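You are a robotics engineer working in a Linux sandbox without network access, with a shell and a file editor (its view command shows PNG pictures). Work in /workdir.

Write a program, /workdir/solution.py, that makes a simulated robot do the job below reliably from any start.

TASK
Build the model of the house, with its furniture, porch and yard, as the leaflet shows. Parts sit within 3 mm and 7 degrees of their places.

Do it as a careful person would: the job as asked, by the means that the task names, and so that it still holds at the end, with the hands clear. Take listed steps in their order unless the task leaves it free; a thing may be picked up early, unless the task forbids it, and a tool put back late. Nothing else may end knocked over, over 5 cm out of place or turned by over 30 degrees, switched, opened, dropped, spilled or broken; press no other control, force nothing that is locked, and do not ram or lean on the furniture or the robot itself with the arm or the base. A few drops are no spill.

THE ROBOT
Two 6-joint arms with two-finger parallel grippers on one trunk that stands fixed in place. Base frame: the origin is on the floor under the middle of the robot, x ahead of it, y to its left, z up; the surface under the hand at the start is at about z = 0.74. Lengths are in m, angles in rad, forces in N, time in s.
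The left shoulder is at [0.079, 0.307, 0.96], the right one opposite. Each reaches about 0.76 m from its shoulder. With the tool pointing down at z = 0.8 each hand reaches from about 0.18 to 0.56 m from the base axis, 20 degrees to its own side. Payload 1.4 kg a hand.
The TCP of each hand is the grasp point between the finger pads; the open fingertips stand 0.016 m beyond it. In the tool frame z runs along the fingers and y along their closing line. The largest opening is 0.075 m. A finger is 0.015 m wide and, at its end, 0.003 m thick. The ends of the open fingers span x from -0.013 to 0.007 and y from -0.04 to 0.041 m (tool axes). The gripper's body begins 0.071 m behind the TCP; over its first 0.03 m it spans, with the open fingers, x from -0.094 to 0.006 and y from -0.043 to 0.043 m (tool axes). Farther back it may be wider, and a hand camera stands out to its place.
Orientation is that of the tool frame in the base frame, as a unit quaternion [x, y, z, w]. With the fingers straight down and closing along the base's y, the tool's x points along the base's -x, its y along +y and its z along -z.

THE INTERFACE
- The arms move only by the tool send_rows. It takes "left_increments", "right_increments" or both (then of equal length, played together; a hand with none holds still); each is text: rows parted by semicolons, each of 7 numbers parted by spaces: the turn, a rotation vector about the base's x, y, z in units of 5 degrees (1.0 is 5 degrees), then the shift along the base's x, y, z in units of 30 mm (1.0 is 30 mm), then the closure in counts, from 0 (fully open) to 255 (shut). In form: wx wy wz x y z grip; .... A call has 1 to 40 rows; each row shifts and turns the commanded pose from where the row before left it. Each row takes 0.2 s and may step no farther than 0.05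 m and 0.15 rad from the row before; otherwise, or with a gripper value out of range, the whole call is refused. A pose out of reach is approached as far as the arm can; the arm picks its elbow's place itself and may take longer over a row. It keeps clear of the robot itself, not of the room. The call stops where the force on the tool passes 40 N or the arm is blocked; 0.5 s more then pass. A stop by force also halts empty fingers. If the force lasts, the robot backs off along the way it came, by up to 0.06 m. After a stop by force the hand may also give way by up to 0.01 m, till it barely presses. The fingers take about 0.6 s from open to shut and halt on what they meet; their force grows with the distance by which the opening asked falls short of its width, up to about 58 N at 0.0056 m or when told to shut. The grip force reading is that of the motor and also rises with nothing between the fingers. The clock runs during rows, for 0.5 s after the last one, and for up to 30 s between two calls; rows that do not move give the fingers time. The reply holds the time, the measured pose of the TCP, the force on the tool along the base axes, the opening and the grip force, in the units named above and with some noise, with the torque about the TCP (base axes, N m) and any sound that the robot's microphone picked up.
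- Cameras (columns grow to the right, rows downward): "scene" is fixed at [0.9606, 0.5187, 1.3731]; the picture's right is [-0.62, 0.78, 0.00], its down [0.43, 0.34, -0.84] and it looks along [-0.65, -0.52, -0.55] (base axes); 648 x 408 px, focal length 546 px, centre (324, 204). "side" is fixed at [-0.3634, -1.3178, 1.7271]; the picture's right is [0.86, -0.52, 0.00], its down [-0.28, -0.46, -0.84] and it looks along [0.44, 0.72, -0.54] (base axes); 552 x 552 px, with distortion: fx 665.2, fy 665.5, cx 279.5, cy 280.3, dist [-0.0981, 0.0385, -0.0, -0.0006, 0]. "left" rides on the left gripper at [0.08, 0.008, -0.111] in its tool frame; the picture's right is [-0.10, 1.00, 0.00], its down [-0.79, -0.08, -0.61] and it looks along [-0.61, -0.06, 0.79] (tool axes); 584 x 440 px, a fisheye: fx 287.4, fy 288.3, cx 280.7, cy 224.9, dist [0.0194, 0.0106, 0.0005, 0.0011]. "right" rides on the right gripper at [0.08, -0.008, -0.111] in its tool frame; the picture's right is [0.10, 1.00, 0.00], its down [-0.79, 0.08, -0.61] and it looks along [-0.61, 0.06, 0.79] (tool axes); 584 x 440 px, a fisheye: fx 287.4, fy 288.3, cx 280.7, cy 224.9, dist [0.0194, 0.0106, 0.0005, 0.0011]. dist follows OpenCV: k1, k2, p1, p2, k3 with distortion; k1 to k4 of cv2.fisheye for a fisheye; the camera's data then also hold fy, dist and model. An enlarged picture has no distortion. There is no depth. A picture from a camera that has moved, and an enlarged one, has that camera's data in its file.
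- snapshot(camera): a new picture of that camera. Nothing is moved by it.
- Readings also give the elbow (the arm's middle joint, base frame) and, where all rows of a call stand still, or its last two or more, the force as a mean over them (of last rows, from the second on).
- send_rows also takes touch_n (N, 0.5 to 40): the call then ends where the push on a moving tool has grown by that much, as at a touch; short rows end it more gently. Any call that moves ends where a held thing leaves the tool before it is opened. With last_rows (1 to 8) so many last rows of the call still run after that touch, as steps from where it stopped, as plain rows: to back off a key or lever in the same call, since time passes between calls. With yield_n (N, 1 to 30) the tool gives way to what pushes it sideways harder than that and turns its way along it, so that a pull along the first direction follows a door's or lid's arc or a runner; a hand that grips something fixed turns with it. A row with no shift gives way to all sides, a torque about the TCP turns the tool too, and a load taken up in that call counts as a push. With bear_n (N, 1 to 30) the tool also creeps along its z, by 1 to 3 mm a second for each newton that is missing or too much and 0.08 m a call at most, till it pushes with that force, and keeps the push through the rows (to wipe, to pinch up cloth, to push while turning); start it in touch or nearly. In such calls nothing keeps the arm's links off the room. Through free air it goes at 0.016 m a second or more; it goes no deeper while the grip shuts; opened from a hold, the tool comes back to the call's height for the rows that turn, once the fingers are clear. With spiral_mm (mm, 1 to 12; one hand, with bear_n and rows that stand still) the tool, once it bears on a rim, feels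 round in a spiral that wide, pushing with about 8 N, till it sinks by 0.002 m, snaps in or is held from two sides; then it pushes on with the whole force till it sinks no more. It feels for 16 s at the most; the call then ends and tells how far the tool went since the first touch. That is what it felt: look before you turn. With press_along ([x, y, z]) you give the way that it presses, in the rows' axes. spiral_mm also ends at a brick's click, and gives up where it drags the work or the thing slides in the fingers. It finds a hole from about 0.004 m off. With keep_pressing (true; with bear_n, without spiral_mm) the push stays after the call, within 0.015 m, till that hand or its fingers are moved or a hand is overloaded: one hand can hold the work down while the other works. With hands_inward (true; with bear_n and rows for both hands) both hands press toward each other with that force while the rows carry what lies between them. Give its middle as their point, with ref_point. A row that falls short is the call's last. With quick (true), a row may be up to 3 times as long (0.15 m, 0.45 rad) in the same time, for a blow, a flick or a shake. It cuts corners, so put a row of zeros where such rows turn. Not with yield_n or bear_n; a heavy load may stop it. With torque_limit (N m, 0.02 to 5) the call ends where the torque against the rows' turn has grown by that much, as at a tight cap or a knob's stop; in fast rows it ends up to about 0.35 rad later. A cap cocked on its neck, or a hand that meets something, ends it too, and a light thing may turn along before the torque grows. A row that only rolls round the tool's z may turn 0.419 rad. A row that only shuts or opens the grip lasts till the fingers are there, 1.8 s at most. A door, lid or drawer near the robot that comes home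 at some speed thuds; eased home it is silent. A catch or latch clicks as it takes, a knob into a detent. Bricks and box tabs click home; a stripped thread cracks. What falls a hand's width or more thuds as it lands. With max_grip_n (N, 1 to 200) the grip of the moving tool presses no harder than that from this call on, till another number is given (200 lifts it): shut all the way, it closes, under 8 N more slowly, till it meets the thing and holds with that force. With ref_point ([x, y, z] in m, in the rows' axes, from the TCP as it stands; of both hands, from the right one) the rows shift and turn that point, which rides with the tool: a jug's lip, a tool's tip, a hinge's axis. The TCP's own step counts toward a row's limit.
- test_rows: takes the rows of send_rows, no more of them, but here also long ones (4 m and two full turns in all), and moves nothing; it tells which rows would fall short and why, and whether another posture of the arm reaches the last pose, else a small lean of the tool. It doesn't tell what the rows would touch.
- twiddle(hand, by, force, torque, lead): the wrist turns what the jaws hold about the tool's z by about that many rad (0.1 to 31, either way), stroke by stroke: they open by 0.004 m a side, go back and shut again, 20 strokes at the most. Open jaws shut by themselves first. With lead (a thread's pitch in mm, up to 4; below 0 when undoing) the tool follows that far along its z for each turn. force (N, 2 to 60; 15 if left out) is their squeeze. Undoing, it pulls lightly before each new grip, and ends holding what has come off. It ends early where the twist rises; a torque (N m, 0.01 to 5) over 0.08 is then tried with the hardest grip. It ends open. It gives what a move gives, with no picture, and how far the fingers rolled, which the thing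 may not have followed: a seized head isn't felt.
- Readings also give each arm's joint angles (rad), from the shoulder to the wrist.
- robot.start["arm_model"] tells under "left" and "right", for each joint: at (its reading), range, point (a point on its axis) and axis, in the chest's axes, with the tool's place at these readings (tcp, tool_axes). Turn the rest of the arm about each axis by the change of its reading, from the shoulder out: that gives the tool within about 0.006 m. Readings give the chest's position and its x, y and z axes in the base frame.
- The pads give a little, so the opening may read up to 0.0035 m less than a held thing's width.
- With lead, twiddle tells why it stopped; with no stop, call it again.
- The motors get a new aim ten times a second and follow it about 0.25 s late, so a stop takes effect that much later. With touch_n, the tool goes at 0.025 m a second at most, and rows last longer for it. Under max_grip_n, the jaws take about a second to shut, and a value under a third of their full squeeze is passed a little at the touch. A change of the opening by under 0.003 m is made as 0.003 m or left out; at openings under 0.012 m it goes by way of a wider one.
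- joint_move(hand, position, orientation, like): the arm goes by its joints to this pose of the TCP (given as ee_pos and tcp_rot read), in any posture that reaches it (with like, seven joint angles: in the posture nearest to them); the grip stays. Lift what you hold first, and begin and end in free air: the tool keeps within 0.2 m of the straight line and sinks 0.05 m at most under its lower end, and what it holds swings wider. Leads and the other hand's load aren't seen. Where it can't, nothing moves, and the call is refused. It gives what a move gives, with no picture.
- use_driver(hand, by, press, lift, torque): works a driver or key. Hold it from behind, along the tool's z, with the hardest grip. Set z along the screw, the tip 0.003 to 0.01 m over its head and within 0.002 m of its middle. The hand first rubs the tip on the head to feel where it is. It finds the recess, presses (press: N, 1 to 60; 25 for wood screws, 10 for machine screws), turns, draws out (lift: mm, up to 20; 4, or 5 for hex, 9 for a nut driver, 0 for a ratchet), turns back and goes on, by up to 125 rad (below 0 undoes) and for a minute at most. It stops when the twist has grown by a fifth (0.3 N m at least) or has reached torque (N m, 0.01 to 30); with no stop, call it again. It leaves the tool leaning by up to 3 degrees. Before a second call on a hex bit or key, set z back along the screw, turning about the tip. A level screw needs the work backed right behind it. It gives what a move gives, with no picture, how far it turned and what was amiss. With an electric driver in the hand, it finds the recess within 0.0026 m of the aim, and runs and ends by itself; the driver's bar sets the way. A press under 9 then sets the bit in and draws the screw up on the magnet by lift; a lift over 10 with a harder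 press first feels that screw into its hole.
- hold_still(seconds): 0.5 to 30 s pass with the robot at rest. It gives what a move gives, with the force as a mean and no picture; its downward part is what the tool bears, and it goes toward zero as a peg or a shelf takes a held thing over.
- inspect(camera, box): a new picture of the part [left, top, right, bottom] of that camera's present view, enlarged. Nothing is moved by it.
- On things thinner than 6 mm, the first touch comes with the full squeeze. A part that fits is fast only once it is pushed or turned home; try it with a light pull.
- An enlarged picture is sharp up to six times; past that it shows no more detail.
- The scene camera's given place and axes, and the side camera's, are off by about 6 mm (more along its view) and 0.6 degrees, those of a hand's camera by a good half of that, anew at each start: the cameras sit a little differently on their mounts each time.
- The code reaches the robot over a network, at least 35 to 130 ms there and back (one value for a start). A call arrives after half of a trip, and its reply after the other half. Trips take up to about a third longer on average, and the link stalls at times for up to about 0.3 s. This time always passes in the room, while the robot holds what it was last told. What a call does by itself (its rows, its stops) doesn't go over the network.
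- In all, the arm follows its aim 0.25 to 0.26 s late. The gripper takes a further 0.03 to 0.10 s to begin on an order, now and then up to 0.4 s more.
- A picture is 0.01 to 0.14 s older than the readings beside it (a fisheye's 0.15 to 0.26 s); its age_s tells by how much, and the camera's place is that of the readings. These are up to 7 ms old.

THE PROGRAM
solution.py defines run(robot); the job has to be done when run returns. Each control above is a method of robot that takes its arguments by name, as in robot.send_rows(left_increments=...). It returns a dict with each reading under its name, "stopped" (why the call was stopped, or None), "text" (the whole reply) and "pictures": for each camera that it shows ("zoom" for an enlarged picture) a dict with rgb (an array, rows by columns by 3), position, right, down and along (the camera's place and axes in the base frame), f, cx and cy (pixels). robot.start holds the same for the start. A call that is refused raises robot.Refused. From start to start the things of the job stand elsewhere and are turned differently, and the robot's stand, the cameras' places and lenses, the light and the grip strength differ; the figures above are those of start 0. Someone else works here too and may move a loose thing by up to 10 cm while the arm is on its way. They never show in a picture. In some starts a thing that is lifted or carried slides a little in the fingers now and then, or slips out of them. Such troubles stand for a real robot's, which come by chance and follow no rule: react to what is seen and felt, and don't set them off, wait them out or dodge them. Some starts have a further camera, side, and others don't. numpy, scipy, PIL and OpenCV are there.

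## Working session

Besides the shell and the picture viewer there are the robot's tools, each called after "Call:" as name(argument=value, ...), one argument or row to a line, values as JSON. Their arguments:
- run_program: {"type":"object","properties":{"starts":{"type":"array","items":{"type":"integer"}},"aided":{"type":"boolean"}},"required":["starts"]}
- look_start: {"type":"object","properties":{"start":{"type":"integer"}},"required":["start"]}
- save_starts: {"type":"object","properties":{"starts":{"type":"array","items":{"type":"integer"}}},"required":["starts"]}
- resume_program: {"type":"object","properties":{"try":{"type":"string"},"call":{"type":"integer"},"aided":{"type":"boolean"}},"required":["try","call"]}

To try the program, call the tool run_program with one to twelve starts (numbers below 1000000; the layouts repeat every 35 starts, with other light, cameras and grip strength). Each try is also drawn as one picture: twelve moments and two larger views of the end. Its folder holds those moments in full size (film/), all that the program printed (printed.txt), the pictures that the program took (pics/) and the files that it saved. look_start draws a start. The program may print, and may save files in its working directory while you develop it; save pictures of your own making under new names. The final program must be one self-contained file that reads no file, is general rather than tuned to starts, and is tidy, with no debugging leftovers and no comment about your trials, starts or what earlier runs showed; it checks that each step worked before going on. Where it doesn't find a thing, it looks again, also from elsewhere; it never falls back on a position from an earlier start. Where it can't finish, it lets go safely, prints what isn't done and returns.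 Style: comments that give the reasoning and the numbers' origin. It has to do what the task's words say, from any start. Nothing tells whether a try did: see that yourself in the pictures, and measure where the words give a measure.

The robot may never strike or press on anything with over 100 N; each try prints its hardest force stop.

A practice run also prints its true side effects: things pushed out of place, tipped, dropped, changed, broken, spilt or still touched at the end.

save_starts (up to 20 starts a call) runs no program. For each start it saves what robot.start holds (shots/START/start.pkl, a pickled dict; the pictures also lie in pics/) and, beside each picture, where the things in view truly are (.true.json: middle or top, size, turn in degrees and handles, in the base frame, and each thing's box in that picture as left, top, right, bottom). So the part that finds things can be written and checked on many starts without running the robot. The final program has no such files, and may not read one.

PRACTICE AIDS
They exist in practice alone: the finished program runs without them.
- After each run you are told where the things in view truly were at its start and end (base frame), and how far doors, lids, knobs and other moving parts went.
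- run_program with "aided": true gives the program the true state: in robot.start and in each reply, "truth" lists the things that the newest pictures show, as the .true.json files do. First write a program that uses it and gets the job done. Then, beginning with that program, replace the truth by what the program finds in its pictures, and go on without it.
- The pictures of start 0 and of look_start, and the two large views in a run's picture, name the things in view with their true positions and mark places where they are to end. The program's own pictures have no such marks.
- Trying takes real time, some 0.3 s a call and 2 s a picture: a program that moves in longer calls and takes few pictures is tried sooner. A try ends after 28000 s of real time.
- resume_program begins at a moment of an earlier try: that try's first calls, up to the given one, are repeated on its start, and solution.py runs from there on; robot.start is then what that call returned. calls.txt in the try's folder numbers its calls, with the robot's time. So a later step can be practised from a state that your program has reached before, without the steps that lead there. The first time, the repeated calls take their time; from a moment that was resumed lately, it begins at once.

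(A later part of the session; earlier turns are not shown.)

```bash
cd /workdir/dev; cat d_fit.py e_find.py
```

```text
# ----------------------------------------------------------------------------------------------
# Measuring: the edges of known shapes are fitted to the pictures. Cameras and things are
# adjusted together, so what counts (a part against its hole) doesn't rest on the arm's readings.
# ----------------------------------------------------------------------------------------------

SHOWN = 0.5  # the support from which a body counts as seen: about 0.75 where it is, 0.3 where it isn't


class View:
    """A picture, the Body that stands for its camera (x right, y down, z along), and what blocks it."""

    def __init__(self, picture, camera, blockers=()):
        self.camera, self.blockers = camera, list(blockers)
        self.rgb = np.asarray(picture['rgb'])
        self.size = np.array(self.rgb.shape[1::-1])
        self.f = np.array([picture['f'], picture.get('fy', picture['f'])], float)
        self.centre = np.array([picture['cx'], picture['cy']], float) - 0.5
        self.lens, self.dist = picture.get('model'), picture.get('dist')

    def image(self):
        return cv2.GaussianBlur(self.rgb.astype(np.float32), (0, 0), 0.8)

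    @property
    def eye(self):
        return self.camera.T[:3, 3]

    def pixels(self, rays):
        """Directions in the camera's axes to pixels."""
        x, y, z = np.moveaxis(rays, -1, 0)
        if self.lens == 'fisheye':
            r = np.sqrt(x * x + y * y) + 1e-12
            a = np.arctan2(r, z)
            gain = a / r * np.polyval([*self.dist[::-1], 1], a * a)
            x, y = x * gain, y * gain
        else:
            x, y = x / np.maximum(z, 1e-6), y / np.maximum(z, 1e-6)
            if self.lens:
                k1, k2, p1, p2, k3 = self.dist
                r2 = np.minimum(x * x + y * y, 1.0)
                gain = 1 + r2 * (k1 + r2 * (k2 + r2 * k3))
                x, y = x * gain + 2 * p1 * x * y + p2 * (r2 + 2 * x * x), y * gain + p1 * (r2 + 2 * y * y) + 2 * p2 * x * y
        return np.stack([x * self.f[0] + self.centre[0], y * self.f[1] + self.centre[1]], -1)

    def project(self, points):
        return self.pixels(apply(inv(self.camera.T), points))

    def rays(self, pixels):
        """Pixels to unit directions in the base frame."""
        xy = (pixels - self.centre) / self.f
        if self.lens == 'fisheye':
            a = r = length(xy)[..., None] + 1e-12
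            for _ in range(5):
                a = r / np.polyval([*self.dist[::-1], 1], a * a)
            local = np.concatenate([xy / r * np.sin(a), np.cos(a)], -1)
        else:
            local = np.concatenate([xy, np.ones_like(xy[..., :1])], -1)
            for _ in range(4 if self.lens else 0):
                local[..., :2] += (pixels - self.pixels(local)) / self.f
        return unit(local) @ self.camera.T[:3, :3].T

    def inside(self, pixels, margin=2):
        u, v = np.moveaxis(pixels, -1, 0)
        ok = (u >= margin) & (v >= margin) & (u <= self.size[0] - 1 - margin) & (v <= self.size[1] - 1 - margin)
        if self.lens == 'fisheye':  # its corners are black beyond about 315 px
            ok &= (u - self.centre[0]) ** 2 + (v - self.centre[1]) ** 2 < 305 ** 2
        return ok

    def frame(self, points, border):
        """The square to enlarge so as to show these points, or None if the whole picture does as well."""
        pixels = self.project(points)
        low, high = pixels.min(0), pixels.max(0)
        side = max((high - low).max() + 2 * border * self.f[0] / length(points - self.eye).mean(), self.size[0] / 6)
        corner = np.clip((low + high - side) / 2, 0, self.size - side)
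        return [int(v) for v in (*corner, *(corner + side))] if side < 0.7 * self.size[1] else None

    def sample(self, pixels):
        flat = pixels.reshape(len(pixels), -1, 2).astype(np.float32)
        colours = cv2.remap(self.image, flat, None, cv2.INTER_LINEAR, borderMode=cv2.BORDER_REPLICATE)
        return colours.reshape(*pixels.shape[:-1], 3)

    def depth(self, rays, others):
        """How far these rays get before they meet the other bodies or the robot."""
        return np.min([np.full(len(rays), np.inf)] + [body.cast(self.eye, rays) for body in [*others, *self.blockers]], 0)

    def shows(self, points, others):
        ok = self.inside(self.project(points))
        sight = points[ok] - self.eye
        ok[ok] = self.depth(unit(sight), others) > length(sight) - 0.3 * MM
        return ok

    def edges_of(self, body, others, spacing=6):
        """The edge points of a body that this view should show, every so many pixels, in its frame."""
        eye = apply(inv(body.T), self.eye)
        pixel = max(length(eye - body.shape.middle), 0.08) / self.f[0]
        points, along = body.shape.seen_edges(eye, max(spacing * pixel, 0.5 * MM, body.shape.radius / 60))
        ok = self.shows(apply(body.T, points), [other for other in others if other is not body])
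        return points[ok], along[ok]


class Matches:
    """For each visible edge point of a body, the strongest steps of colour within reach across it."""

    def __init__(self, view, body, others, reach):
        self.view, self.body = view, body
        self.points, along = view.edges_of(body, others)
        self.count = len(self.points)
        if not self.count:
            return
        T = inv(view.camera.T) @ body.T
        sight = apply(T, self.points)
        ray = unit(sight)
        self.across = unit(np.cross(ray, along @ T[:3, :3].T))
        # Pixels per radian across the edge, so that all below is in pixels for any lens.
        place = view.pixels(ray)
        tangent = unit(view.pixels(ray + 1e-4 * np.cross(self.across, ray)) - place)
        normal = np.c_[-tangent[:, 1], tangent[:, 0]]
        self.scale = ((view.pixels(ray + 1e-4 * self.across) - place) * normal).sum(1) / 1e-4
        self.density = np.abs(self.scale) / length(sight)  # pixels per metre
        span = np.ceil(np.clip(reach * np.median(self.density), 3, 50))
        offsets = np.arange(-span - 2, span + 3)
        grid = (place[:, None, None] + offsets[:, None, None] * normal[:, None, None]
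                + np.array([-2, 0, 2])[:, None] * tangent[:, None, None])
        profile = view.sample(grid).mean(2)
        # Steps in dark places count for more, as they do for the eye.
        step = length(profile[:, 2:] - profile[:, :-2]) / 2 / np.sqrt((profile[:, 1:-1].mean(2) + 40) / 160)
        left, mid, right = step[:, :-2], step[:, 1:-1], step[:, 2:]
        peak = np.where((mid > left) & (mid >= right), mid, 0)
        best = np.argsort(-peak, axis=1)[:, :4]
        left, mid, right, peak = (np.take_along_axis(v, best, 1) for v in (left, mid, right, peak))
        self.offsets = offsets[2:-2][best] + 0.5 * (left - right) / np.minimum(left - 2 * mid + right, -1e-6)
        self.strength = peak ** 2 / (peak ** 2 + 8.0 ** 2) * (peak / (peak.max(1, keepdims=True) + 1e-6)) ** 0.5

    def terms(self, blur):
        """Each point's distance from its likely step, in blurs; its weight; its place; the distance's gradient."""
        camera = self.view.camera.T
        world = apply(self.body.T, self.points)
        sight = world - camera[:3, 3]
        blur = np.maximum(blur * self.density, 1.0)
        normal = self.across @ camera[:3, :3].T * (self.scale / length(sight) / blur)[:, None]
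        gap = (sight * normal).sum(1)[:, None] - self.offsets / blur[:, None]
        share = self.strength * np.exp(-0.5 * gap ** 2)
        total = share.sum(1)
        return (share * gap).sum(1) / (total + 1e-9), total / (total + 0.15), world, normal

    def support(self):
        """How many of the edge points have a clear step right on them."""
        return self.terms(0.4 * MM)[1].sum() if self.count else 0.0


def adjust(matches, priors, blurs):
    """Gauss-Newton over the bodies in priors, {body: (pose, covariance)} in their parents' frames.

    Returns their new covariances.
    """
    slot = {body: slice(6 * i, 6 * i + 6) for i, body in enumerate(priors)}
    for blur in blurs:
        H, g = np.zeros((6 * len(slot),) * 2), np.zeros(6 * len(slot))
        for body, (T, covariance) in priors.items():
            H[slot[body], slot[body]] = np.linalg.inv(covariance)
            g[slot[body]] = np.linalg.solve(covariance, difference(body.local, T))
        frames = {body: (body.T[:3, 3], body.parent.T[:3, :3] if body.parent else np.eye(3)) for body in slot}
        for m in matches:
            residual, weight, world, normal = m.terms(blur)
            # A point is good to half a blur. Neighbours share their errors, so no more than 60 count.
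            w = 2 * np.sqrt(weight * min(1, 60 / m.count))
            J = np.zeros((m.count, len(g)))
            for sign, moved in ((1, m.body), (-1, m.view.camera)):
                for body in frames.keys() & moved.lineage():
                    origin, axes = frames[body]
                    J[:, slot[body]] += np.c_[np.cross(world - origin, normal) @ axes, normal @ axes] * (sign * w[:, None])
            H += J.T @ J
            g += J.T @ (residual * w)
        step = -np.linalg.solve(H, g)
        for body in slot:
            body.local = nudged(body.local, step[slot[body]])
    covariance = np.linalg.inv(H)
    return {body: covariance[slot[body], slot[body]] for body in slot}


def fit(pairs, others, priors, reach):
    """Fit each (view, body), searching ever nearer. Returns the last matches and the covariances."""
    for reach in np.geomspace(reach, 1.2 * MM, max(2, int(np.log2(reach / (0.6 * MM)) + 0.7))):
        matches = [m for m in (Matches(view, body, others, reach) for view, body in pairs) if m.count > 3]
        pairs = [(m.view, m.body) for m in matches]
        covariances = adjust(matches, priors, np.geomspace(reach / 2, reach / 5, 4))
    return matches, covariances


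def support(matches, body):
    """The share of a body's edge points that were found; a mere handful counts for little."""
    own = [m for m in matches if m.body is body]
    return sum(m.support() for m in own) / (sum(m.count for m in own) + 10)


# ----------------------------------------------------------------------------------------------
# Finding: many poses of a shape are scored against all pictures at once, and the best are bred on.
# ----------------------------------------------------------------------------------------------

# The paints as the cameras show them in middling light.
COLOURS = {'beige': (206, 183, 141), 'blue': (90, 100, 104), 'brick': (106, 58, 43), 'brown': (78, 50, 31),
           'chimney': (128, 64, 49), 'green': (103, 128, 68), 'grey': (85, 81, 76), 'leaf': (59, 81, 47),
           'orange': (200, 115, 60), 'red': (172, 85, 70), 'rug': (66, 38, 28), 'slate': (95, 91, 90),
           'sofa': (105, 81, 52), 'tan': (105, 80, 55), 'trunk': (55, 43, 26), 'white': (178, 162, 138),
           'yellow': (158, 122, 42)}
# Directions all round, about 14 degrees apart.
LOOKS = (about(2, np.arange(200) * 2.39996) @ about(1, np.arccos(np.linspace(0.995, -0.995, 200))))[:, :, 2]
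SAMPLES = 48
FOUND, SURE = 0.25, 0.4  # the scores from which a shape counts as found, and as found beyond doubt


def tone(rgb):
    """Hue and brightness, in units of how much light and shade change them."""
    r, g, b = np.moveaxis(np.log(np.asarray(rgb, np.float32) + 10), -1, 0)
    return np.stack([(r - g) / 0.15, (b - g) / 0.18, (r + g + b) / 3 / 0.55], -1)


@functools.cache
def appearance(shape, look):
    """What shows of a shape from one direction: rows of edge point, its direction, face point, its tone."""
    eye = shape.middle + LOOKS[look] * max(0.25, 2 * shape.radius)
    points, along = shape.seen_edges(eye, shape.radius / 16)
    rays = unit(RANDOM.uniform(shape.low, shape.high, (400, 3)) - eye)
    reach = shape.cast(eye, rays)
    faces = eye + rays[np.isfinite(reach)] * reach[np.isfinite(reach), None]
    faces = [(*point, *tone(COLOURS[name])) for point, name in zip(faces, shape.colours(faces)) if name] or [(np.nan,) * 6]
    return np.c_[np.resize(RANDOM.permutation(np.c_[points, along]), (SAMPLES, 6)), np.resize(faces, (SAMPLES, 6))].astype(np.float32)


def edge_maps(view):
    """For each pixel, how far it is (in thirds of a pixel) to an edge of each of eight directions."""
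    gain = 8 / np.sqrt((view.image.mean(2, keepdims=True) + 40) / 160)
    dx, dy = (cv2.Sobel(view.image, cv2.CV_32F, *order, scale=1 / 8) * gain for order in ((1, 0), (0, 1)))
    floor = max(16, 2.5 * np.median(np.hypot(dx, dy).max(2)))  # well above this camera's grain
    edges = cv2.Canny(dx.astype(np.int16), dy.astype(np.int16), floor, 1.7 * floor, L2gradient=True) > 0
    direction = np.arctan2(2 * (dx * dy).sum(2), (dx * dx - dy * dy).sum(2)) / 2 + np.pi / 2
    maps = [cv2.distanceTransform(np.uint8(~edges | (np.abs(np.sin(direction - k * np.pi / 8)) > 0.33)), cv2.DIST_L2, 3)
            for k in range(8)]
    return np.minimum(3 * np.stack(maps, -1), 255).astype(np.uint8)


class Search:
    """Some pictures, and the bodies that are known to stand in them."""
    STEP = 4  # pixels between the rays that tell what the known bodies hide

    def __init__(self, views, known):
        self.views, self.known = views, list(known)
        self.edges, self.tones = [edge_maps(view) for view in views], [tone(view.image) for view in views]
        grids = [np.stack(np.meshgrid(*(np.arange(0, n, self.STEP) + 1.5 for n in view.size)), -1) for view in views]
        self.rays = [view.rays(grid).reshape(-1, 3) for view, grid in zip(views, grids)]
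        self.depths = [view.depth(rays, known).reshape(grid.shape[:2]) for view, rays, grid in zip(views, self.rays, grids)]

    def add(self, body):
        self.known.append(body)
        for view, rays, depth in zip(self.views, self.rays, self.depths):
            np.minimum(depth, body.cast(view.eye, rays).reshape(depth.shape), out=depth)

    def score(self, shape, poses, blur, samples=SAMPLES):
        """How well the shape shows at each pose, from 0 to 1, with edges allowed to be off by blur."""
        total, weight = np.zeros(len(poses)), np.zeros(len(poses))
        for view, edges, tones, depth in zip(self.views, self.edges, self.tones, self.depths):
            M = (inv(view.camera.T) @ poses).astype(np.float32)
            centre = apply(M, shape.middle)
            density = view.f[0] / length(centre)
            some = np.flatnonzero(view.inside(view.pixels(centre), -0.7 * shape.radius * density) & (centre[:, 2] > 0))
            for chunk in np.array_split(some, len(some) // 2000 + 1) if len(some) else ():
                looks, which = np.unique((-centre[chunk, None] @ M[chunk, :3, :3] @ LOOKS.T)[:, 0].argmax(1), return_inverse=True)
                rows = np.array([appearance(shape, look)[:samples] for look in looks])[which]

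                def lookup(points):
                    pixels = np.nan_to_num(view.pixels(points), nan=-9)
                    u, v = np.moveaxis((pixels + 0.5).clip(0, view.size - 1).astype(int), -1, 0)
                    return pixels, u, v, view.inside(pixels) & (depth[v // self.STEP, u // self.STEP] > length(points) - 8 * MM)

                points = apply(M[chunk], rows[..., :3])
                pixels, u, v, seen = lookup(points)
                du, dv = np.moveaxis(view.pixels(points + 1e-3 * rows[..., 3:6] @ M[chunk, :3, :3].swapaxes(1, 2)) - pixels, -1, 0)
                k = np.round(np.arctan2(dv, du) * 8 / np.pi).astype(int)
                width = 3 * np.maximum(blur * density[chunk], 1.2)[:, None]
                along, across = (np.exp(-0.5 * (edges[v, u, (k + n) % 8] / width) ** 2) for n in (0, 4))
                # In clutter there are edges of every direction; those across count against.
                line = ((along - 0.4 * along * across) * seen).sum(1) / (seen.sum(1) + 1)
                _, u, v, lit = lookup(apply(M[chunk], rows[:, :samples // 2, 6:9]))
                alike = np.nan_to_num(np.exp(-0.5 * length(tones[v, u] - rows[:, :samples // 2, 9:]) ** 2))
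                paint = ((alike * lit).sum(1) + 0.5) / (lit.sum(1) + 1)
                # A picture counts as far as it shows the shape whole and large.
                share = seen.mean(1) * np.minimum(shape.radius * density[chunk] / 30, 1)
                total[chunk] += share * line * (0.25 + 0.75 * paint)
                weight[chunk] += share
        return total / (weight + 0.15)

    def busy(self, shape, places):
        """Those places, raised onto what is under them, near which most views have edges that cross."""
        places = np.c_[places[:, :2], self.ground(places)]
        votes = np.zeros((2, len(places)))
        for view, edges, depth in zip(self.views, self.edges, self.depths):
            sight = places + Z * (shape.high - shape.low).min() / 2 - view.eye
            pixels = view.project(sight + view.eye)
            u, v = (pixels + 0.5).clip(0, view.size - 1).astype(int).T
            radius = shape.radius * view.f[0] / length(sight)
            shown = view.inside(pixels) & (depth[v // self.STEP, u // self.STEP] > length(sight)) & (radius > 6)
            crossing = np.maximum(edges[v, u], np.roll(edges[v, u], 4, 1)).min(1) / 3 < 0.7 * radius
            votes += shown & crossing, shown
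        return places[votes[0] > 0.6 * votes[1]]

    def ground(self, points):
        """The height of the known bodies under these points."""
        sky = np.r_[points.mean(0)[:2], 100]
        rays = unit(points - sky)
        return 100 + rays[:, 2] * np.min([body.cast(sky, rays) for body in self.known], 0)

    def seeds(self, kind, rests, places):
        """The poses of a kind resting in these ways at these places, turned all round."""
        places = self.busy(kind.shape, places)
        step = min(1.3 * grid_step(kind.shape) / kind.shape.radius, 30 * DEG)
        poses = []
        for rest in rests:
            full = 2 * np.pi / (len(kind.turns) if abs(rest[2, 2]) > 0.99 else 1)
            turns = about(2, np.linspace(0, full, int(np.ceil(full / step)), endpoint=False))
            poses.append((pose(turns[:, None], places) @ rest).reshape(-1, 4, 4))
        return np.concatenate(poses)

    def breed(self, shape, seeds, scatter, blur, keep=4):
        """The best few distinct poses near the seeds. scatter is how far off a seed may be."""
        if len(seeds) > 3000:
            seeds = seeds[np.argsort(-self.score(shape, seeds, blur, 12))[:max(1500, len(seeds) // 40)]]
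        poses = distinct(shape, seeds[np.argsort(-self.score(shape, seeds, blur))], 2 * blur, 12 * keep)
        centring = pose(p=shape.middle)
        for narrowing, count in ((0.8, 8), (0.6, 5), (0.45, 3), (0.3, 2), (0.2, 1)):
            changes = RANDOM.normal(size=(len(poses), 32, 6)) * scatter * narrowing
            changes[:, 0] = 0
            changes[:, :12, [0, 1, 5]] = 0  # most things stand level on what is under them
            children = nudged(poses[:, None] @ centring, changes) @ inv(centring)
            scores = self.score(shape, children.reshape(-1, 4, 4), blur * narrowing).reshape(len(poses), -1)
            poses = children[np.arange(len(poses)), scores.argmax(1)][np.argsort(-scores.max(1))]
            poses = distinct(shape, poses, blur, count * keep)
        return poses

    def polish(self, shape, poses, covariance, reach):
        """Fit each of these poses; the best score and pose."""
        results = []
        for T in poses:
            body = Body(shape, T)
            fit([(view, body) for view in self.views], self.known, {body: (T, covariance)}, reach)
            results.append(body.T)
        scores = self.score(shape, np.array(results), 0.7 * MM)
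        return scores.max(), results[scores.argmax()]

    def find(self, kind, rests, places):
        """The best score and pose of a part that lies loose at one of these places."""
        step = grid_step(kind.shape)
        tilt = min(8, 0.25 / kind.shape.radius)  # what a step of the mat's height does to a part of this size
        scatter = six((tilt, tilt, min(12, 0.6 * step / kind.shape.radius / DEG)), (0.6 * step / MM, 0.6 * step / MM, 3))
        poses = self.breed(kind.shape, self.seeds(kind, rests, places), scatter, 0.6 * step)
        return self.polish(kind.shape, poses, np.diag(scatter ** 2), 0.4 * step)


def grid_step(shape):
    return max(5 * MM, shape.radius / 12)


def grid(shape, low, high):
    """Places over a rectangle of the table, as close as a search for this shape needs them."""
    x, y = np.meshgrid(*(np.arange(a, b, grid_step(shape)) for a, b in zip(low[:2], high[:2])))
    return np.c_[x.ravel(), y.ravel(), np.full(x.size, TABLE_TOP)]


def distinct(shape, poses, apart, count):
    """The first so many poses that differ from all before them by more than apart."""
    corners = apply(poses, np.array([shape.low, shape.high, (shape.low[0], shape.high[1], shape.low[2])]))
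    kept, free = [], np.ones(len(poses), bool)
    while free.any() and len(kept) < count:
        kept.append(free.argmax())
        free &= length(corners - corners[kept[-1]]).max(1) > apart
    return poses[kept]
```

```bash
cd /workdir/dev; cat f_plan.py g_eyes.py
```

```text
# ----------------------------------------------------------------------------------------------
# Planning: which hand takes a part by which grasp, and the way there. Costs are in units of
# "about as risky as a tool that leans by 45 degrees"; what can't be done costs inf.
# ----------------------------------------------------------------------------------------------

TAKE_GAP, LEAVE_GAP = 14 * MM, 8 * MM  # how much wider than a part the fingers are before and after
STANDOFF = 40 * MM                     # a hand looks at a part from here, and leaves it to here
MARGIN = 18 * MM                       # what a travelling hand keeps from everything
# From its camera, a hand's fingers are seen between 30 and 55 degrees off the tool's axis.
CLEAR_VIEW, BEHIND_FINGERS = 18 * DEG, 42 * DEG
REGRASP = 5                            # the cost of changing the grasp on the way


class Part(Body):
    def __init__(self, kind, T, parent=None):
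        super().__init__(kind.shape, T, parent)
        self.kind = kind


class Seat(Body):
    """A place for a part, with the ways into it: poses in the seat's frame, from free air downward."""

    def __init__(self, kind, local, parent, depth=None, hemmed_in=False):
        super().__init__(kind.shape, local, parent)
        self.kind, self.depth, self.part = kind, kind.depth if depth is None else depth, None
        self.ways = at(z=[[self.depth / MM + 16]])
        if hemmed_in:
            # A short wall has only 1 mm to spare between the long ones, and no chamfer. Askew by 24
            # degrees it has 4 mm, so it goes in like that, inside the house, and is squared there.
            self.ways = at(0, (22, 22, 0), (80, 44, 28), np.outer((1, -1), (24, 24, 0)))


def backed(tool, distance=STANDOFF):
    return tool @ pose(p=-Z * distance)


def rate(arm, tools, openings, obstacles, spare):
    """The cost of each row of tool poses; its first pose is the one at the work."""
    shape = tools.shape[:-3]
    tools, openings = tools.reshape(-1, *tools.shape[-3:]), np.broadcast_to(openings, shape).ravel().clip(None, WIDEST)
    cost, ease, room = np.full(len(tools), np.inf), np.ones(len(tools)), np.ones(len(tools))
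    ok = np.flatnonzero((slack(joints_for(arm.side, tools[:, 0])) > -0.35) & (tools[:, 0, 2, 2] < 0.3))
    for k in range(tools.shape[1]):
        if len(ok):
            q = arm.joints(tools[ok, k], 2)
            ease[ok] = np.minimum(ease[ok], slack(q))
            q, ok = q[ease[ok] > spare], ok[ease[ok] > spare]
        if len(ok):
            room[ok] = np.minimum(room[ok], arm.clearance(q, openings[ok], obstacles))
            ok = ok[room[ok] > (spare - 0.05) * 0.03]
    cost[ok] = ((angle(tools[ok, 0, :3, 2], -Z) / (45 * DEG)) ** 2 + 2 * (1 - np.minimum(ease[ok] / 0.3, 1)) ** 2
                + 2 * (1 - np.minimum(room[ok] / (5 * MM), 1)) ** 2)
    return cost.reshape(shape)


def take_costs(arm, kind, T, grasps, widths, obstacles, spare=0.05):
    """For a part that stands at T: by grasp and by the way round."""
    tools = T @ kind.turns @ grasps[:, None]
    ways = np.stack([tools, backed(tools), shifted(tools, Z * (kind.depth + 10 * MM))], 2)
    return rate(arm, ways, widths[:, None] + TAKE_GAP, obstacles, spare)


def put_costs(arm, seat, grasps, widths, obstacles, spare=0.05):
    """By grasp, by the way round and by the way in."""
    held = (seat.kind.turns @ grasps[:, None])[:, :, None, None]
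    down = np.broadcast_to(seat.T @ held, (*held.shape[:2], len(seat.ways), 1, 4, 4))
    ways = np.concatenate([down, seat.T @ seat.ways @ held, backed(down, STANDOFF / 2)], 3)
    return rate(arm, ways, widths[:, None, None] + LEAVE_GAP, obstacles, spare)


def route(arm, goal, obstacles, margin):
    """Joint angles to go through to goal, keeping margin from all things, except near the two ends."""
    ends = np.array([arm.q, goal])
    load = apply(arm.load.local, arm.load.shape.skin(8 * MM)) if arm.load else None
    opening = arm.opening if arm.load else max(arm.opening, WIDEST * (1 - arm.grip / 255))
    room = arm.clearance(ends, opening, obstacles, load)

    def free(q, slope):
        need = (room - MM + slope * length((q[:, None] - ends) * LEVERS)).min(1).clip(None, margin)
        return arm.clearance(q, opening, obstacles, load) >= need

    tools = arm.tool(ends)
    exits = [way for d in (0.03, 0.06, 0.1) for way in (shifted(tools, Z * d), backed(tools, d))]
    for slope, count in ((0.25, 0), (0.25, 150), (0.1, 400), (0, 400)):
        between = ends[0] + RANDOM.uniform(-0.2, 1.2, (count, 1)).clip(0, 1) * (ends[1] - ends[0])
        between += RANDOM.normal(size=(count, 6)) * RANDOM.uniform(0, 0.35, (count, 1))
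        nodes = arm.joints(np.concatenate([*exits, shifted(arm.tool(between), RANDOM.uniform(0, 0.18, (count, 1)) * Z)]), 1)
        nodes = nodes[slack(nodes) > 0]
        nodes = np.vstack([ends, nodes[free(nodes, slope)][:70]]) if len(nodes) else ends
        span = length((nodes[:, None] - nodes) * LEVERS)
        cost, sound = span + 0.04, set()
        # Legs are checked only as the shortest way comes to need them.
        for _ in range(150):
            distance, before = dijkstra(cost, indices=0, return_predecessors=True)
            if np.isinf(distance[1]):
                break
            path = [1]
            while path[0]:
                path.insert(0, before[path[0]])
            for a, b in itertools.pairwise(path):
                if (a, b) not in sound and not free(np.linspace(nodes[a], nodes[b], int(span[a, b] / 0.01) + 3), slope).all():
                    cost[a, b] = cost[b, a] = np.inf
                    break
                sound.add((a, b))
            else:
                return nodes[path[1:]]
    raise Trouble(f'the {arm.name} arm has no free way')


def viewpoints(arm, target, distances, obstacles, bearing=CLEAR_VIEW):
    """The joint angles from which the hand's camera has target at this angle from the tool's axis."""
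    azimuth, pitch, roll, distance = (v.ravel() for v in np.meshgrid(
        np.arange(0, 360, 20) * DEG, np.arange(10, 81, 14) * DEG, np.array([0, -35, 35, -70, 70]) * DEG, distances))
    sight = about(2, azimuth) @ about(1, -pitch) @ about(2, roll)
    R = sight @ about(1, bearing) @ DOWN
    q = arm.joints(pose(R, target + sight[:, :, 2] * distance[:, None] - R @ inv(arm.hand.local)[:3, 3]), 2)
    q = q[slack(q) > 0.1]
    return q[arm.clearance(q, WIDEST, obstacles) > MARGIN] if len(q) else q


def meetings(giver, taker, given, taken, widths, part, obstacles):
    """The giver's joint angles at which both hands can have the part by these grasps, or None."""
    places = np.array(list(itertools.product((0.27, 0.33, 0.39), (-0.12, -0.04, 0.04, 0.12), (0.88, 0.93, 0.98, 1.03))))
    poses = pose(Rotation.random(6000, RANDOM).as_matrix(), RANDOM.choice(places, 6000)) @ pose(p=-part.shape.middle)
    poses = poses[(slack(joints_for(giver.side, poses @ given)) > 0.1) & (slack(joints_for(taker.side, poses @ taken)) > 0.1)]
    if not len(poses):
        return None
    cost = poses[:, 2, 3] * 10  # the lower, the shorter a fall
    for arm, grasp, width in zip((giver, taker), (given, taken), widths):
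        cost = cost + rate(arm, np.stack([poses @ grasp, backed(poses @ grasp)], 1), width + TAKE_GAP, obstacles, 0.15)
    for k in np.argsort(cost)[:min(12, np.isfinite(cost).sum())]:
        q = giver.joints(poses[k] @ given)
        taking = taker.joints(np.array([poses[k] @ taken, backed(poses[k] @ taken)]))
        if (gaps(apply(poses[k], part.shape.skin(8 * MM)), 0, obstacles).min() > 15 * MM
                and taker.clearance(taking, widths[1] + TAKE_GAP, giver.bodies(q, widths[0] + LEAVE_GAP)).min() > 2 * MM):
            return q
    return None


def next_move(arms, part, seat, spots, obstacles, shunned=()):
    """The first move of the cheapest way to get a part into its seat.

    ('take', arm, grasp, width), ('put', arm, seat, turn, way) or ('pass', giver, q, taker, grasp, width).
    If no one grasp will do, the part is set down at one of the spots, or changes hands, or both.
    shunned are grasps that didn't hold.
    """
    kind, holder = part.kind, next((arm for arm in arms if arm.load is part), None)
    grasps, widths, costs = kind.grasps
    for grasp in shunned:
        costs = costs + 1.5 * np.exp(-length(difference(kind.turns @ grasps[:, None], grasp) / six(20, 6)).min(1) ** 2)
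    if holder:
        own = inv(part.local)[None], np.array([holder.opening + MM])
        starts = {holder: (np.zeros(1), *own)}
    else:
        taking = {arm: take_costs(arm, kind, part.T, grasps, widths, obstacles) + costs[:, None] for arm in arms}
        starts = {arm: (cost.min(1), grasps, widths) for arm, cost in taking.items()}
    spare = 0 if holder else 0.05
    options = []

    def offer(cost, arm, i, move):
        if np.isfinite(cost):
            grasp = None if holder else kind.turns[taking[arm][i].argmin()] @ grasps[i]
            options.append((cost, move if holder else ('take', arm, grasp, widths[i])))

    def offer_puts(place, then):
        for arm, (cost, held, held_widths) in starts.items():
            some = np.flatnonzero(np.isfinite(cost))
            if len(some):
                total = put_costs(arm, place, held[some], held_widths[some], obstacles, spare) + cost[some, None, None] + then
                i, k, way = np.unravel_index(total.argmin(), total.shape)
                offer(total.min(), arm, some[i], ('put', arm, place, kind.turns[k], place.ways[way]))

    def best():
        return min(options, key=lambda option: option[0], default=(np.inf, None))

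    offer_puts(seat, 0)
    if best()[0] > REGRASP + 3:
        finish = {arm: put_costs(arm, seat, grasps, widths, obstacles).min((1, 2)) + costs for arm in arms}
        useful = []
        for spot in spots():
            then = min((take_costs(arm, kind, spot.T, grasps[ok], widths[ok], obstacles).min(1) + cost[ok]).min(initial=np.inf)
                       for arm, cost in finish.items() for ok in [np.isfinite(cost)])
            if np.isfinite(then) and (holder or length(spot.middle - part.middle) > 5 * MM):
                useful.append((spot, then + REGRASP))
                offer_puts(*useful[-1])
            if len(options) > 8:
                break
        if best()[0] > 2 * REGRASP + 5:
            for giver, (cost, held, held_widths) in starts.items():
                taker = next(arm for arm in arms if arm is not giver)
                onward = np.min([finish[taker]] + [put_costs(taker, spot, grasps, widths, obstacles).min((1, 2)) + then + costs
                                                   for spot, then in useful[:4]], 0)
                for total, i, grasp, width in passes(kind, cost, held, held_widths, onward)[:25]:
                    q = meetings(giver, taker, held[i], grasp, (held_widths[i], width), part, obstacles)
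                    if q is not None:
                        offer(total + REGRASP, giver, i, ('pass', giver, q, taker, grasp, width))
                        break
    if not options:
        raise Trouble(f'no grasp brings the {kind.name} to its place')
    return best()[1]


def passes(kind, cost, held, held_widths, onward):
    """Pairs of grasps that leave room for both hands, cheapest first: cost, giver's number, grasp, width."""
    grasps, widths, _ = kind.grasps
    turns = kind.turns[::max(1, len(kind.turns) // 4)]
    takers = np.flatnonzero(np.isfinite(onward))
    takers = takers[np.argsort(onward[takers] + RANDOM.random(len(takers)))[:70]]
    pairs = []
    for i in np.argsort(cost + RANDOM.random(len(cost)))[:min(20, np.isfinite(cost).sum())] if len(takers) else ():
        giver = [Body(hand_shape(round((held_widths[i] + LEAVE_GAP) / MM)), held[i])]
        tools = turns[:, None] @ grasps[takers]
        room = gaps(apply(tools, hand_points(np.minimum(widths[takers] + TAKE_GAP, WIDEST))), HAND_RADII, giver).min(2)
        pairs += [(cost[i] + onward[takers[j]] + 2 * (1 - min(room[k, j] / (10 * MM), 1)), i, tools[k, j], widths[takers[j]])
                  for k, j in zip(*np.nonzero(room > 3 * MM))]
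    return sorted(pairs, key=lambda pair: pair[0])


# ----------------------------------------------------------------------------------------------
# The scene: what is known of the room, and the looking that keeps it up to date. Its frame is
# the robot's, except that it is tied to the lawn base, to which the arms are calibrated.
# ----------------------------------------------------------------------------------------------

TOP = Body(Shape([box(3000, 3000, (700, TABLE_TOP / MM))]), np.eye(4))
MAT_TOP, LAWN_TOP = TABLE_TOP + MAT * MM, TABLE_TOP + (MAT + LAWN) * MM
# Until the kit has been looked over, the hands keep above all of it and short of the leaflet.
UNSEEN_KIT = Body(Shape([box(3000, 3000, (700, 865))]), np.eye(4))
UNSEEN_LEAFLET = Body(Shape([box((530, 900), 3000, (700, 1100))]), np.eye(4))
WORKSPACE = (0.16, -0.62), (0.7, 0.56)  # the part of the table that the hands can reach


def level(T, z):
    return at(T[0, 3] / MM, T[1, 3] / MM, z / MM, np.arctan2(T[1, 0], T[0, 0]) / DEG)


class Scene:
    def __init__(self, robot):
        self.robot, self.lenses = robot, robot.start['pictures']
        self.arms = left, right = Arm(robot, 'left'), Arm(robot, 'right')
        left.other, right.other = right, left
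        self.base = self.tray = None
        self.things, self.keep_out = [TOP], [UNSEEN_KIT, UNSEEN_LEAFLET]

    def obstacles(self, *but):
        return [thing for thing in self.things + self.keep_out if thing not in but]

    def travel(self, arm, goal):
        """Go to these joint angles through free air; the other arm makes way if it has to."""
        other, things = arm.other, self.obstacles(arm.load)
        ahead = np.linspace(arm.q, goal, 12)[1:]
        if not other.parked and not other.load and arm.clearance(ahead, WIDEST, other.bodies()).min() < MARGIN:
            self.park(other)
        for q in route(arm, goal, things + other.bodies(), MARGIN):
            arm.follow([q])

    def park(self, arm):
        if not arm.parked:
            for q in route(arm, PARKED, self.obstacles(arm.load) + arm.other.bodies(), MARGIN):
                arm.follow([q])

    def pictures(self, arms, points=None, border=0.03):
        """New views from these hands, enlarged to the points and a border round them if that shows more."""
        replies = []
        for arm in arms:
            arm.update()
            frame = None if points is None else View(self.lenses[arm.name], arm.camera).frame(points, border)
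            replies.append(self.robot.inspect(camera=arm.name, box=frame) if frame else self.robot.snapshot(camera=arm.name))
        blockers = TRUNK + [Body(body.shape, body.local, body.parent) for arm in self.arms for body in arm.bodies()]
        return [View(*reply['pictures'].values(), arm.camera, blockers) for arm, reply in zip(arms, replies)]

    def measure(self, views, doubts, landmarks, reach, needed):
        """Fit the hands' cameras and the bodies in doubts, {body: covariance}, to new views.

        Says whether the needed bodies showed. If so, the result is kept and the arms learn from it.
        """
        arms = [arm for arm in self.arms if any(view.camera is arm.camera for view in views)]
        priors = {body: (body.local, doubt) for body, doubt in doubts.items()}
        priors |= {arm.camera: arm.calibration.predict()[:2] for arm in arms}
        matches, covariances = fit(itertools.product(views, dict.fromkeys([*doubts, *landmarks])), self.things, priors, reach)
        if any(support(matches, body) < SHOWN for body in needed):
            for body, (local, _) in priors.items():
                body.local = local
            return False
        for arm in arms:
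            arm.calibration.learn(arm.camera.local, covariances[arm.camera])
        return True

    def look(self, arm, target, earlier, bearing=CLEAR_VIEW):
        """A whole picture of a place, from as different a side from the earlier views as can be."""
        q = viewpoints(arm, target, (0.24, 0.3), self.obstacles(), bearing)
        if not len(q):
            return None
        cameras = arm.cameras(q)
        sight = unit(target - cameras[:, :3, 3])
        novelty = np.min([np.full(len(q), 1.2)] + [angle(sight, unit(target - view.eye)) + 0.3 * angle(cameras[:, :3, 0], view.camera.T[:3, 0])
                                                   for view in earlier], 0)
        # From 35 degrees off the vertical, tops and sides show about equally well.
        worth = novelty - (angle(sight, -Z) - 35 * DEG) ** 2 - 0.1 * length((q - arm.q) * LEVERS)
        self.travel(arm, q[worth.argmax()])
        return self.pictures([arm])[0]

    def search_base(self, view, seeds=None):
        """The base's score and pose as one view has it, with the camera up to some degrees off."""
        search = Search([view], [TOP])
        if seeds is None:
            seeds = shifted(search.seeds(BASE, BASE.rests[:1], grid(BASE.shape, (0.2, -0.3), (0.6, 0.2))), Z * MAT * MM)
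        scatter = six((2, 2, 3), 8)
        return search.polish(BASE.shape, search.breed(BASE.shape, seeds, scatter, 8 * MM), np.diag(scatter ** 2), 6 * MM)

    def calibrate(self, arm):
        """Views of the base from all round, until five have taught the arm where it truly is."""
        views, good = [], []
        while len(good) < 5:
            if len(views) > 11:
                raise Trouble(f'the {arm.name} hand cannot see the lawn base')
            view = self.look(arm, self.base.middle if self.base else np.array([0.37, -0.06, LAWN_TOP]), views)
            views.append(view)
            camera, doubt, _ = arm.calibration.predict()
            seeds = camera @ inv(nudged(camera, RANDOM.multivariate_normal(np.zeros(6), 2 * doubt, 2500))) @ self.base.T if good else None
            score, T = self.search_base(view, seeds)
            if score > FOUND:
                self.base = self.base or self.set_base(T)
                view.camera.local = self.base.T @ inv(T) @ camera
                if self.measure([view], {}, [self.base], 2.5 * MM, [self.base]):
                    good.append(view)
        return good

    def set_base(self, rough):
        """The fixed cameras know their places better than a raw hand does: one that agrees sets the frame."""
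        blockers = TRUNK + [body for arm in self.arms for body in arm.bodies(arm.home, WIDEST)]
        for name in self.lenses.keys() & {'scene'}:
            score, T = self.search_base(View(self.lenses[name], Body(None, camera_pose(self.lenses[name])), blockers))
            if score > FOUND and np.all(np.abs(difference(T, rough)) < six(12, 70)):
                rough = T
        self.things.append(Part(BASE, level(rough, LAWN_TOP)))
        return self.things[-1]

    def measure_fingers(self, arm):
        """The camera's mount is off by up to a centimetre; its own fingers, narrow and wide, tell how."""
        given, pairs, results = arm.hand.local, [], []
        camera, hand = Body(None, np.eye(4)), Body(None, given)
        for opening in (0.014, WIDEST):
            arm.open(opening)
            fingers = Shape(finger_solids(arm.opening / MM, 7))
            view, = self.pictures([arm], apply(arm.hand.T, fingers.corners[fingers.corners[:, 2] > -0.03]), 0.015)
            view.camera, view.blockers = camera, [Body(RAIL, np.eye(4), hand)]
            pairs.append((view, Body(fingers, np.eye(4), hand)))
        for change in RANDOM.normal(size=(24, 6)) * six(0, (3, 3, 6)):
            hand.local = nudged(given, change)
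            matches, _ = fit(pairs, [], {hand: (given, spread(0.4, (3, 3, 6)))}, 5 * MM)
            results.append((min(support(matches, body) for _, body in pairs), hand.local))
        shown, best = max(results, key=lambda result: result[0])
        if shown > SHOWN:
            arm.hand.local = best
        return shown > 1.2 * SHOWN

    def find_tray(self, views):
        """The mat lies lengthwise before the robot, under the base."""
        search = Search(views, self.things)
        x, y, yaw = (v.ravel() for v in np.meshgrid(np.arange(-90, 91, 9), np.arange(-120, 121, 9), np.arange(-15, 16, 1.5)))
        seeds = at(x + self.base.T[0, 3] / MM, y + self.base.T[1, 3] / MM, MAT_TOP / MM, yaw)
        scatter = six((0.01, 0.01, 0.8), (5, 5, 0.1))
        _, T = search.polish(LOADED_TRAY, search.breed(LOADED_TRAY, seeds, scatter, 6 * MM), np.diag(scatter ** 2), 4 * MM)
        # Its many parallel edges leave false fits a few millimetres beside the true one.
        beside = T @ at((0, 5, -5, 0, 0), (0, 0, 0, 5, -5))
        score, T = search.polish(LOADED_TRAY, beside, np.diag(scatter ** 2), 3 * MM)
        if score < FOUND / 2:
            raise Trouble('the mat is not to be seen')
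        self.tray = Part(TRAY, T)
        self.tray.shape = LOADED_TRAY
        self.things.append(self.tray)
        self.keep_out = [UNSEEN_KIT, Body(LEAFLET, np.eye(4), self.tray)]

    def look_over(self, arm, places, views):
        """Add a view of each of these places to views."""
        for place in places:
            view = self.look(arm, place, views[-3:])
            if view:
                self.measure([view], {}, [self.base, self.tray], 6 * MM, [self.tray])
                views.append(view)

    def take_stock(self, views):
        """Tell what stands in the holders, and find the other parts wherever they lie."""
        wanted, search = [kind for kind, _, _ in STEPS], Search(views, self.things)
        worth = np.zeros((len(SLOTS), len(wanted)))
        for row, (kinds, local) in zip(worth, SLOTS):
            for kind in kinds:
                part = Part(kind, local, self.tray)
                # The score knows the colours; the support has every window's edge.
                row[[kind is other for other in wanted]] = (search.score(kind.shape, part.T[None], 1.2 * MM)[0] + support(
                    [Matches(view, part, self.things, 1.5 * MM) for view in views], part))
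        held = [(i, j) for i, j in zip(*linear_sum_assignment(-worth)) if worth[i, j] > SHOWN + FOUND / 2]
        self.tray.shape = TRAY.shape
        self.things += [Part(wanted[j], self.tray.T @ SLOTS[i][1]) for i, j in held]
        search = Search(views, self.things)
        for kind in sorted(np.delete(wanted, [j for _, j in held]), key=lambda kind: -kind.shape.radius):
            part = self.find(search, kind, grid(kind.shape, *WORKSPACE))
            if part:
                search.add(part)

    def find(self, search, kind, places):
        """Add a part of this kind to the scene if it is at one of these places; upright is likeliest."""
        score, T = search.find(kind, kind.rests[:1], places)
        if score < SURE:
            score, T = max((score, T), search.find(kind, kind.rests[1:], places), key=lambda result: result[0])
        if score < FOUND:
            return None
        self.things.append(Part(kind, T))
        return self.things[-1]

    def survey(self):
        views = []
        for arm in self.arms:
            self.park(arm.other)
            views += self.calibrate(arm)
            tried = []
            while len(tried) < 4:
                tried.append(self.look(arm, self.base.middle, tried, BEHIND_FINGERS))
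                if self.measure_fingers(arm):
                    break
        self.find_tray(views)
        for arm in self.arms[::-1]:
            self.park(arm.other)
            places = np.array([(-60, 250, 30), (110, 250, 30), (-60, 400, 0), (90, 400, 0), (200, 400, 0)]) * (1, arm.side, 1) * MM
            self.look_over(arm, apply(self.tray.T, places), views)
        return views
```

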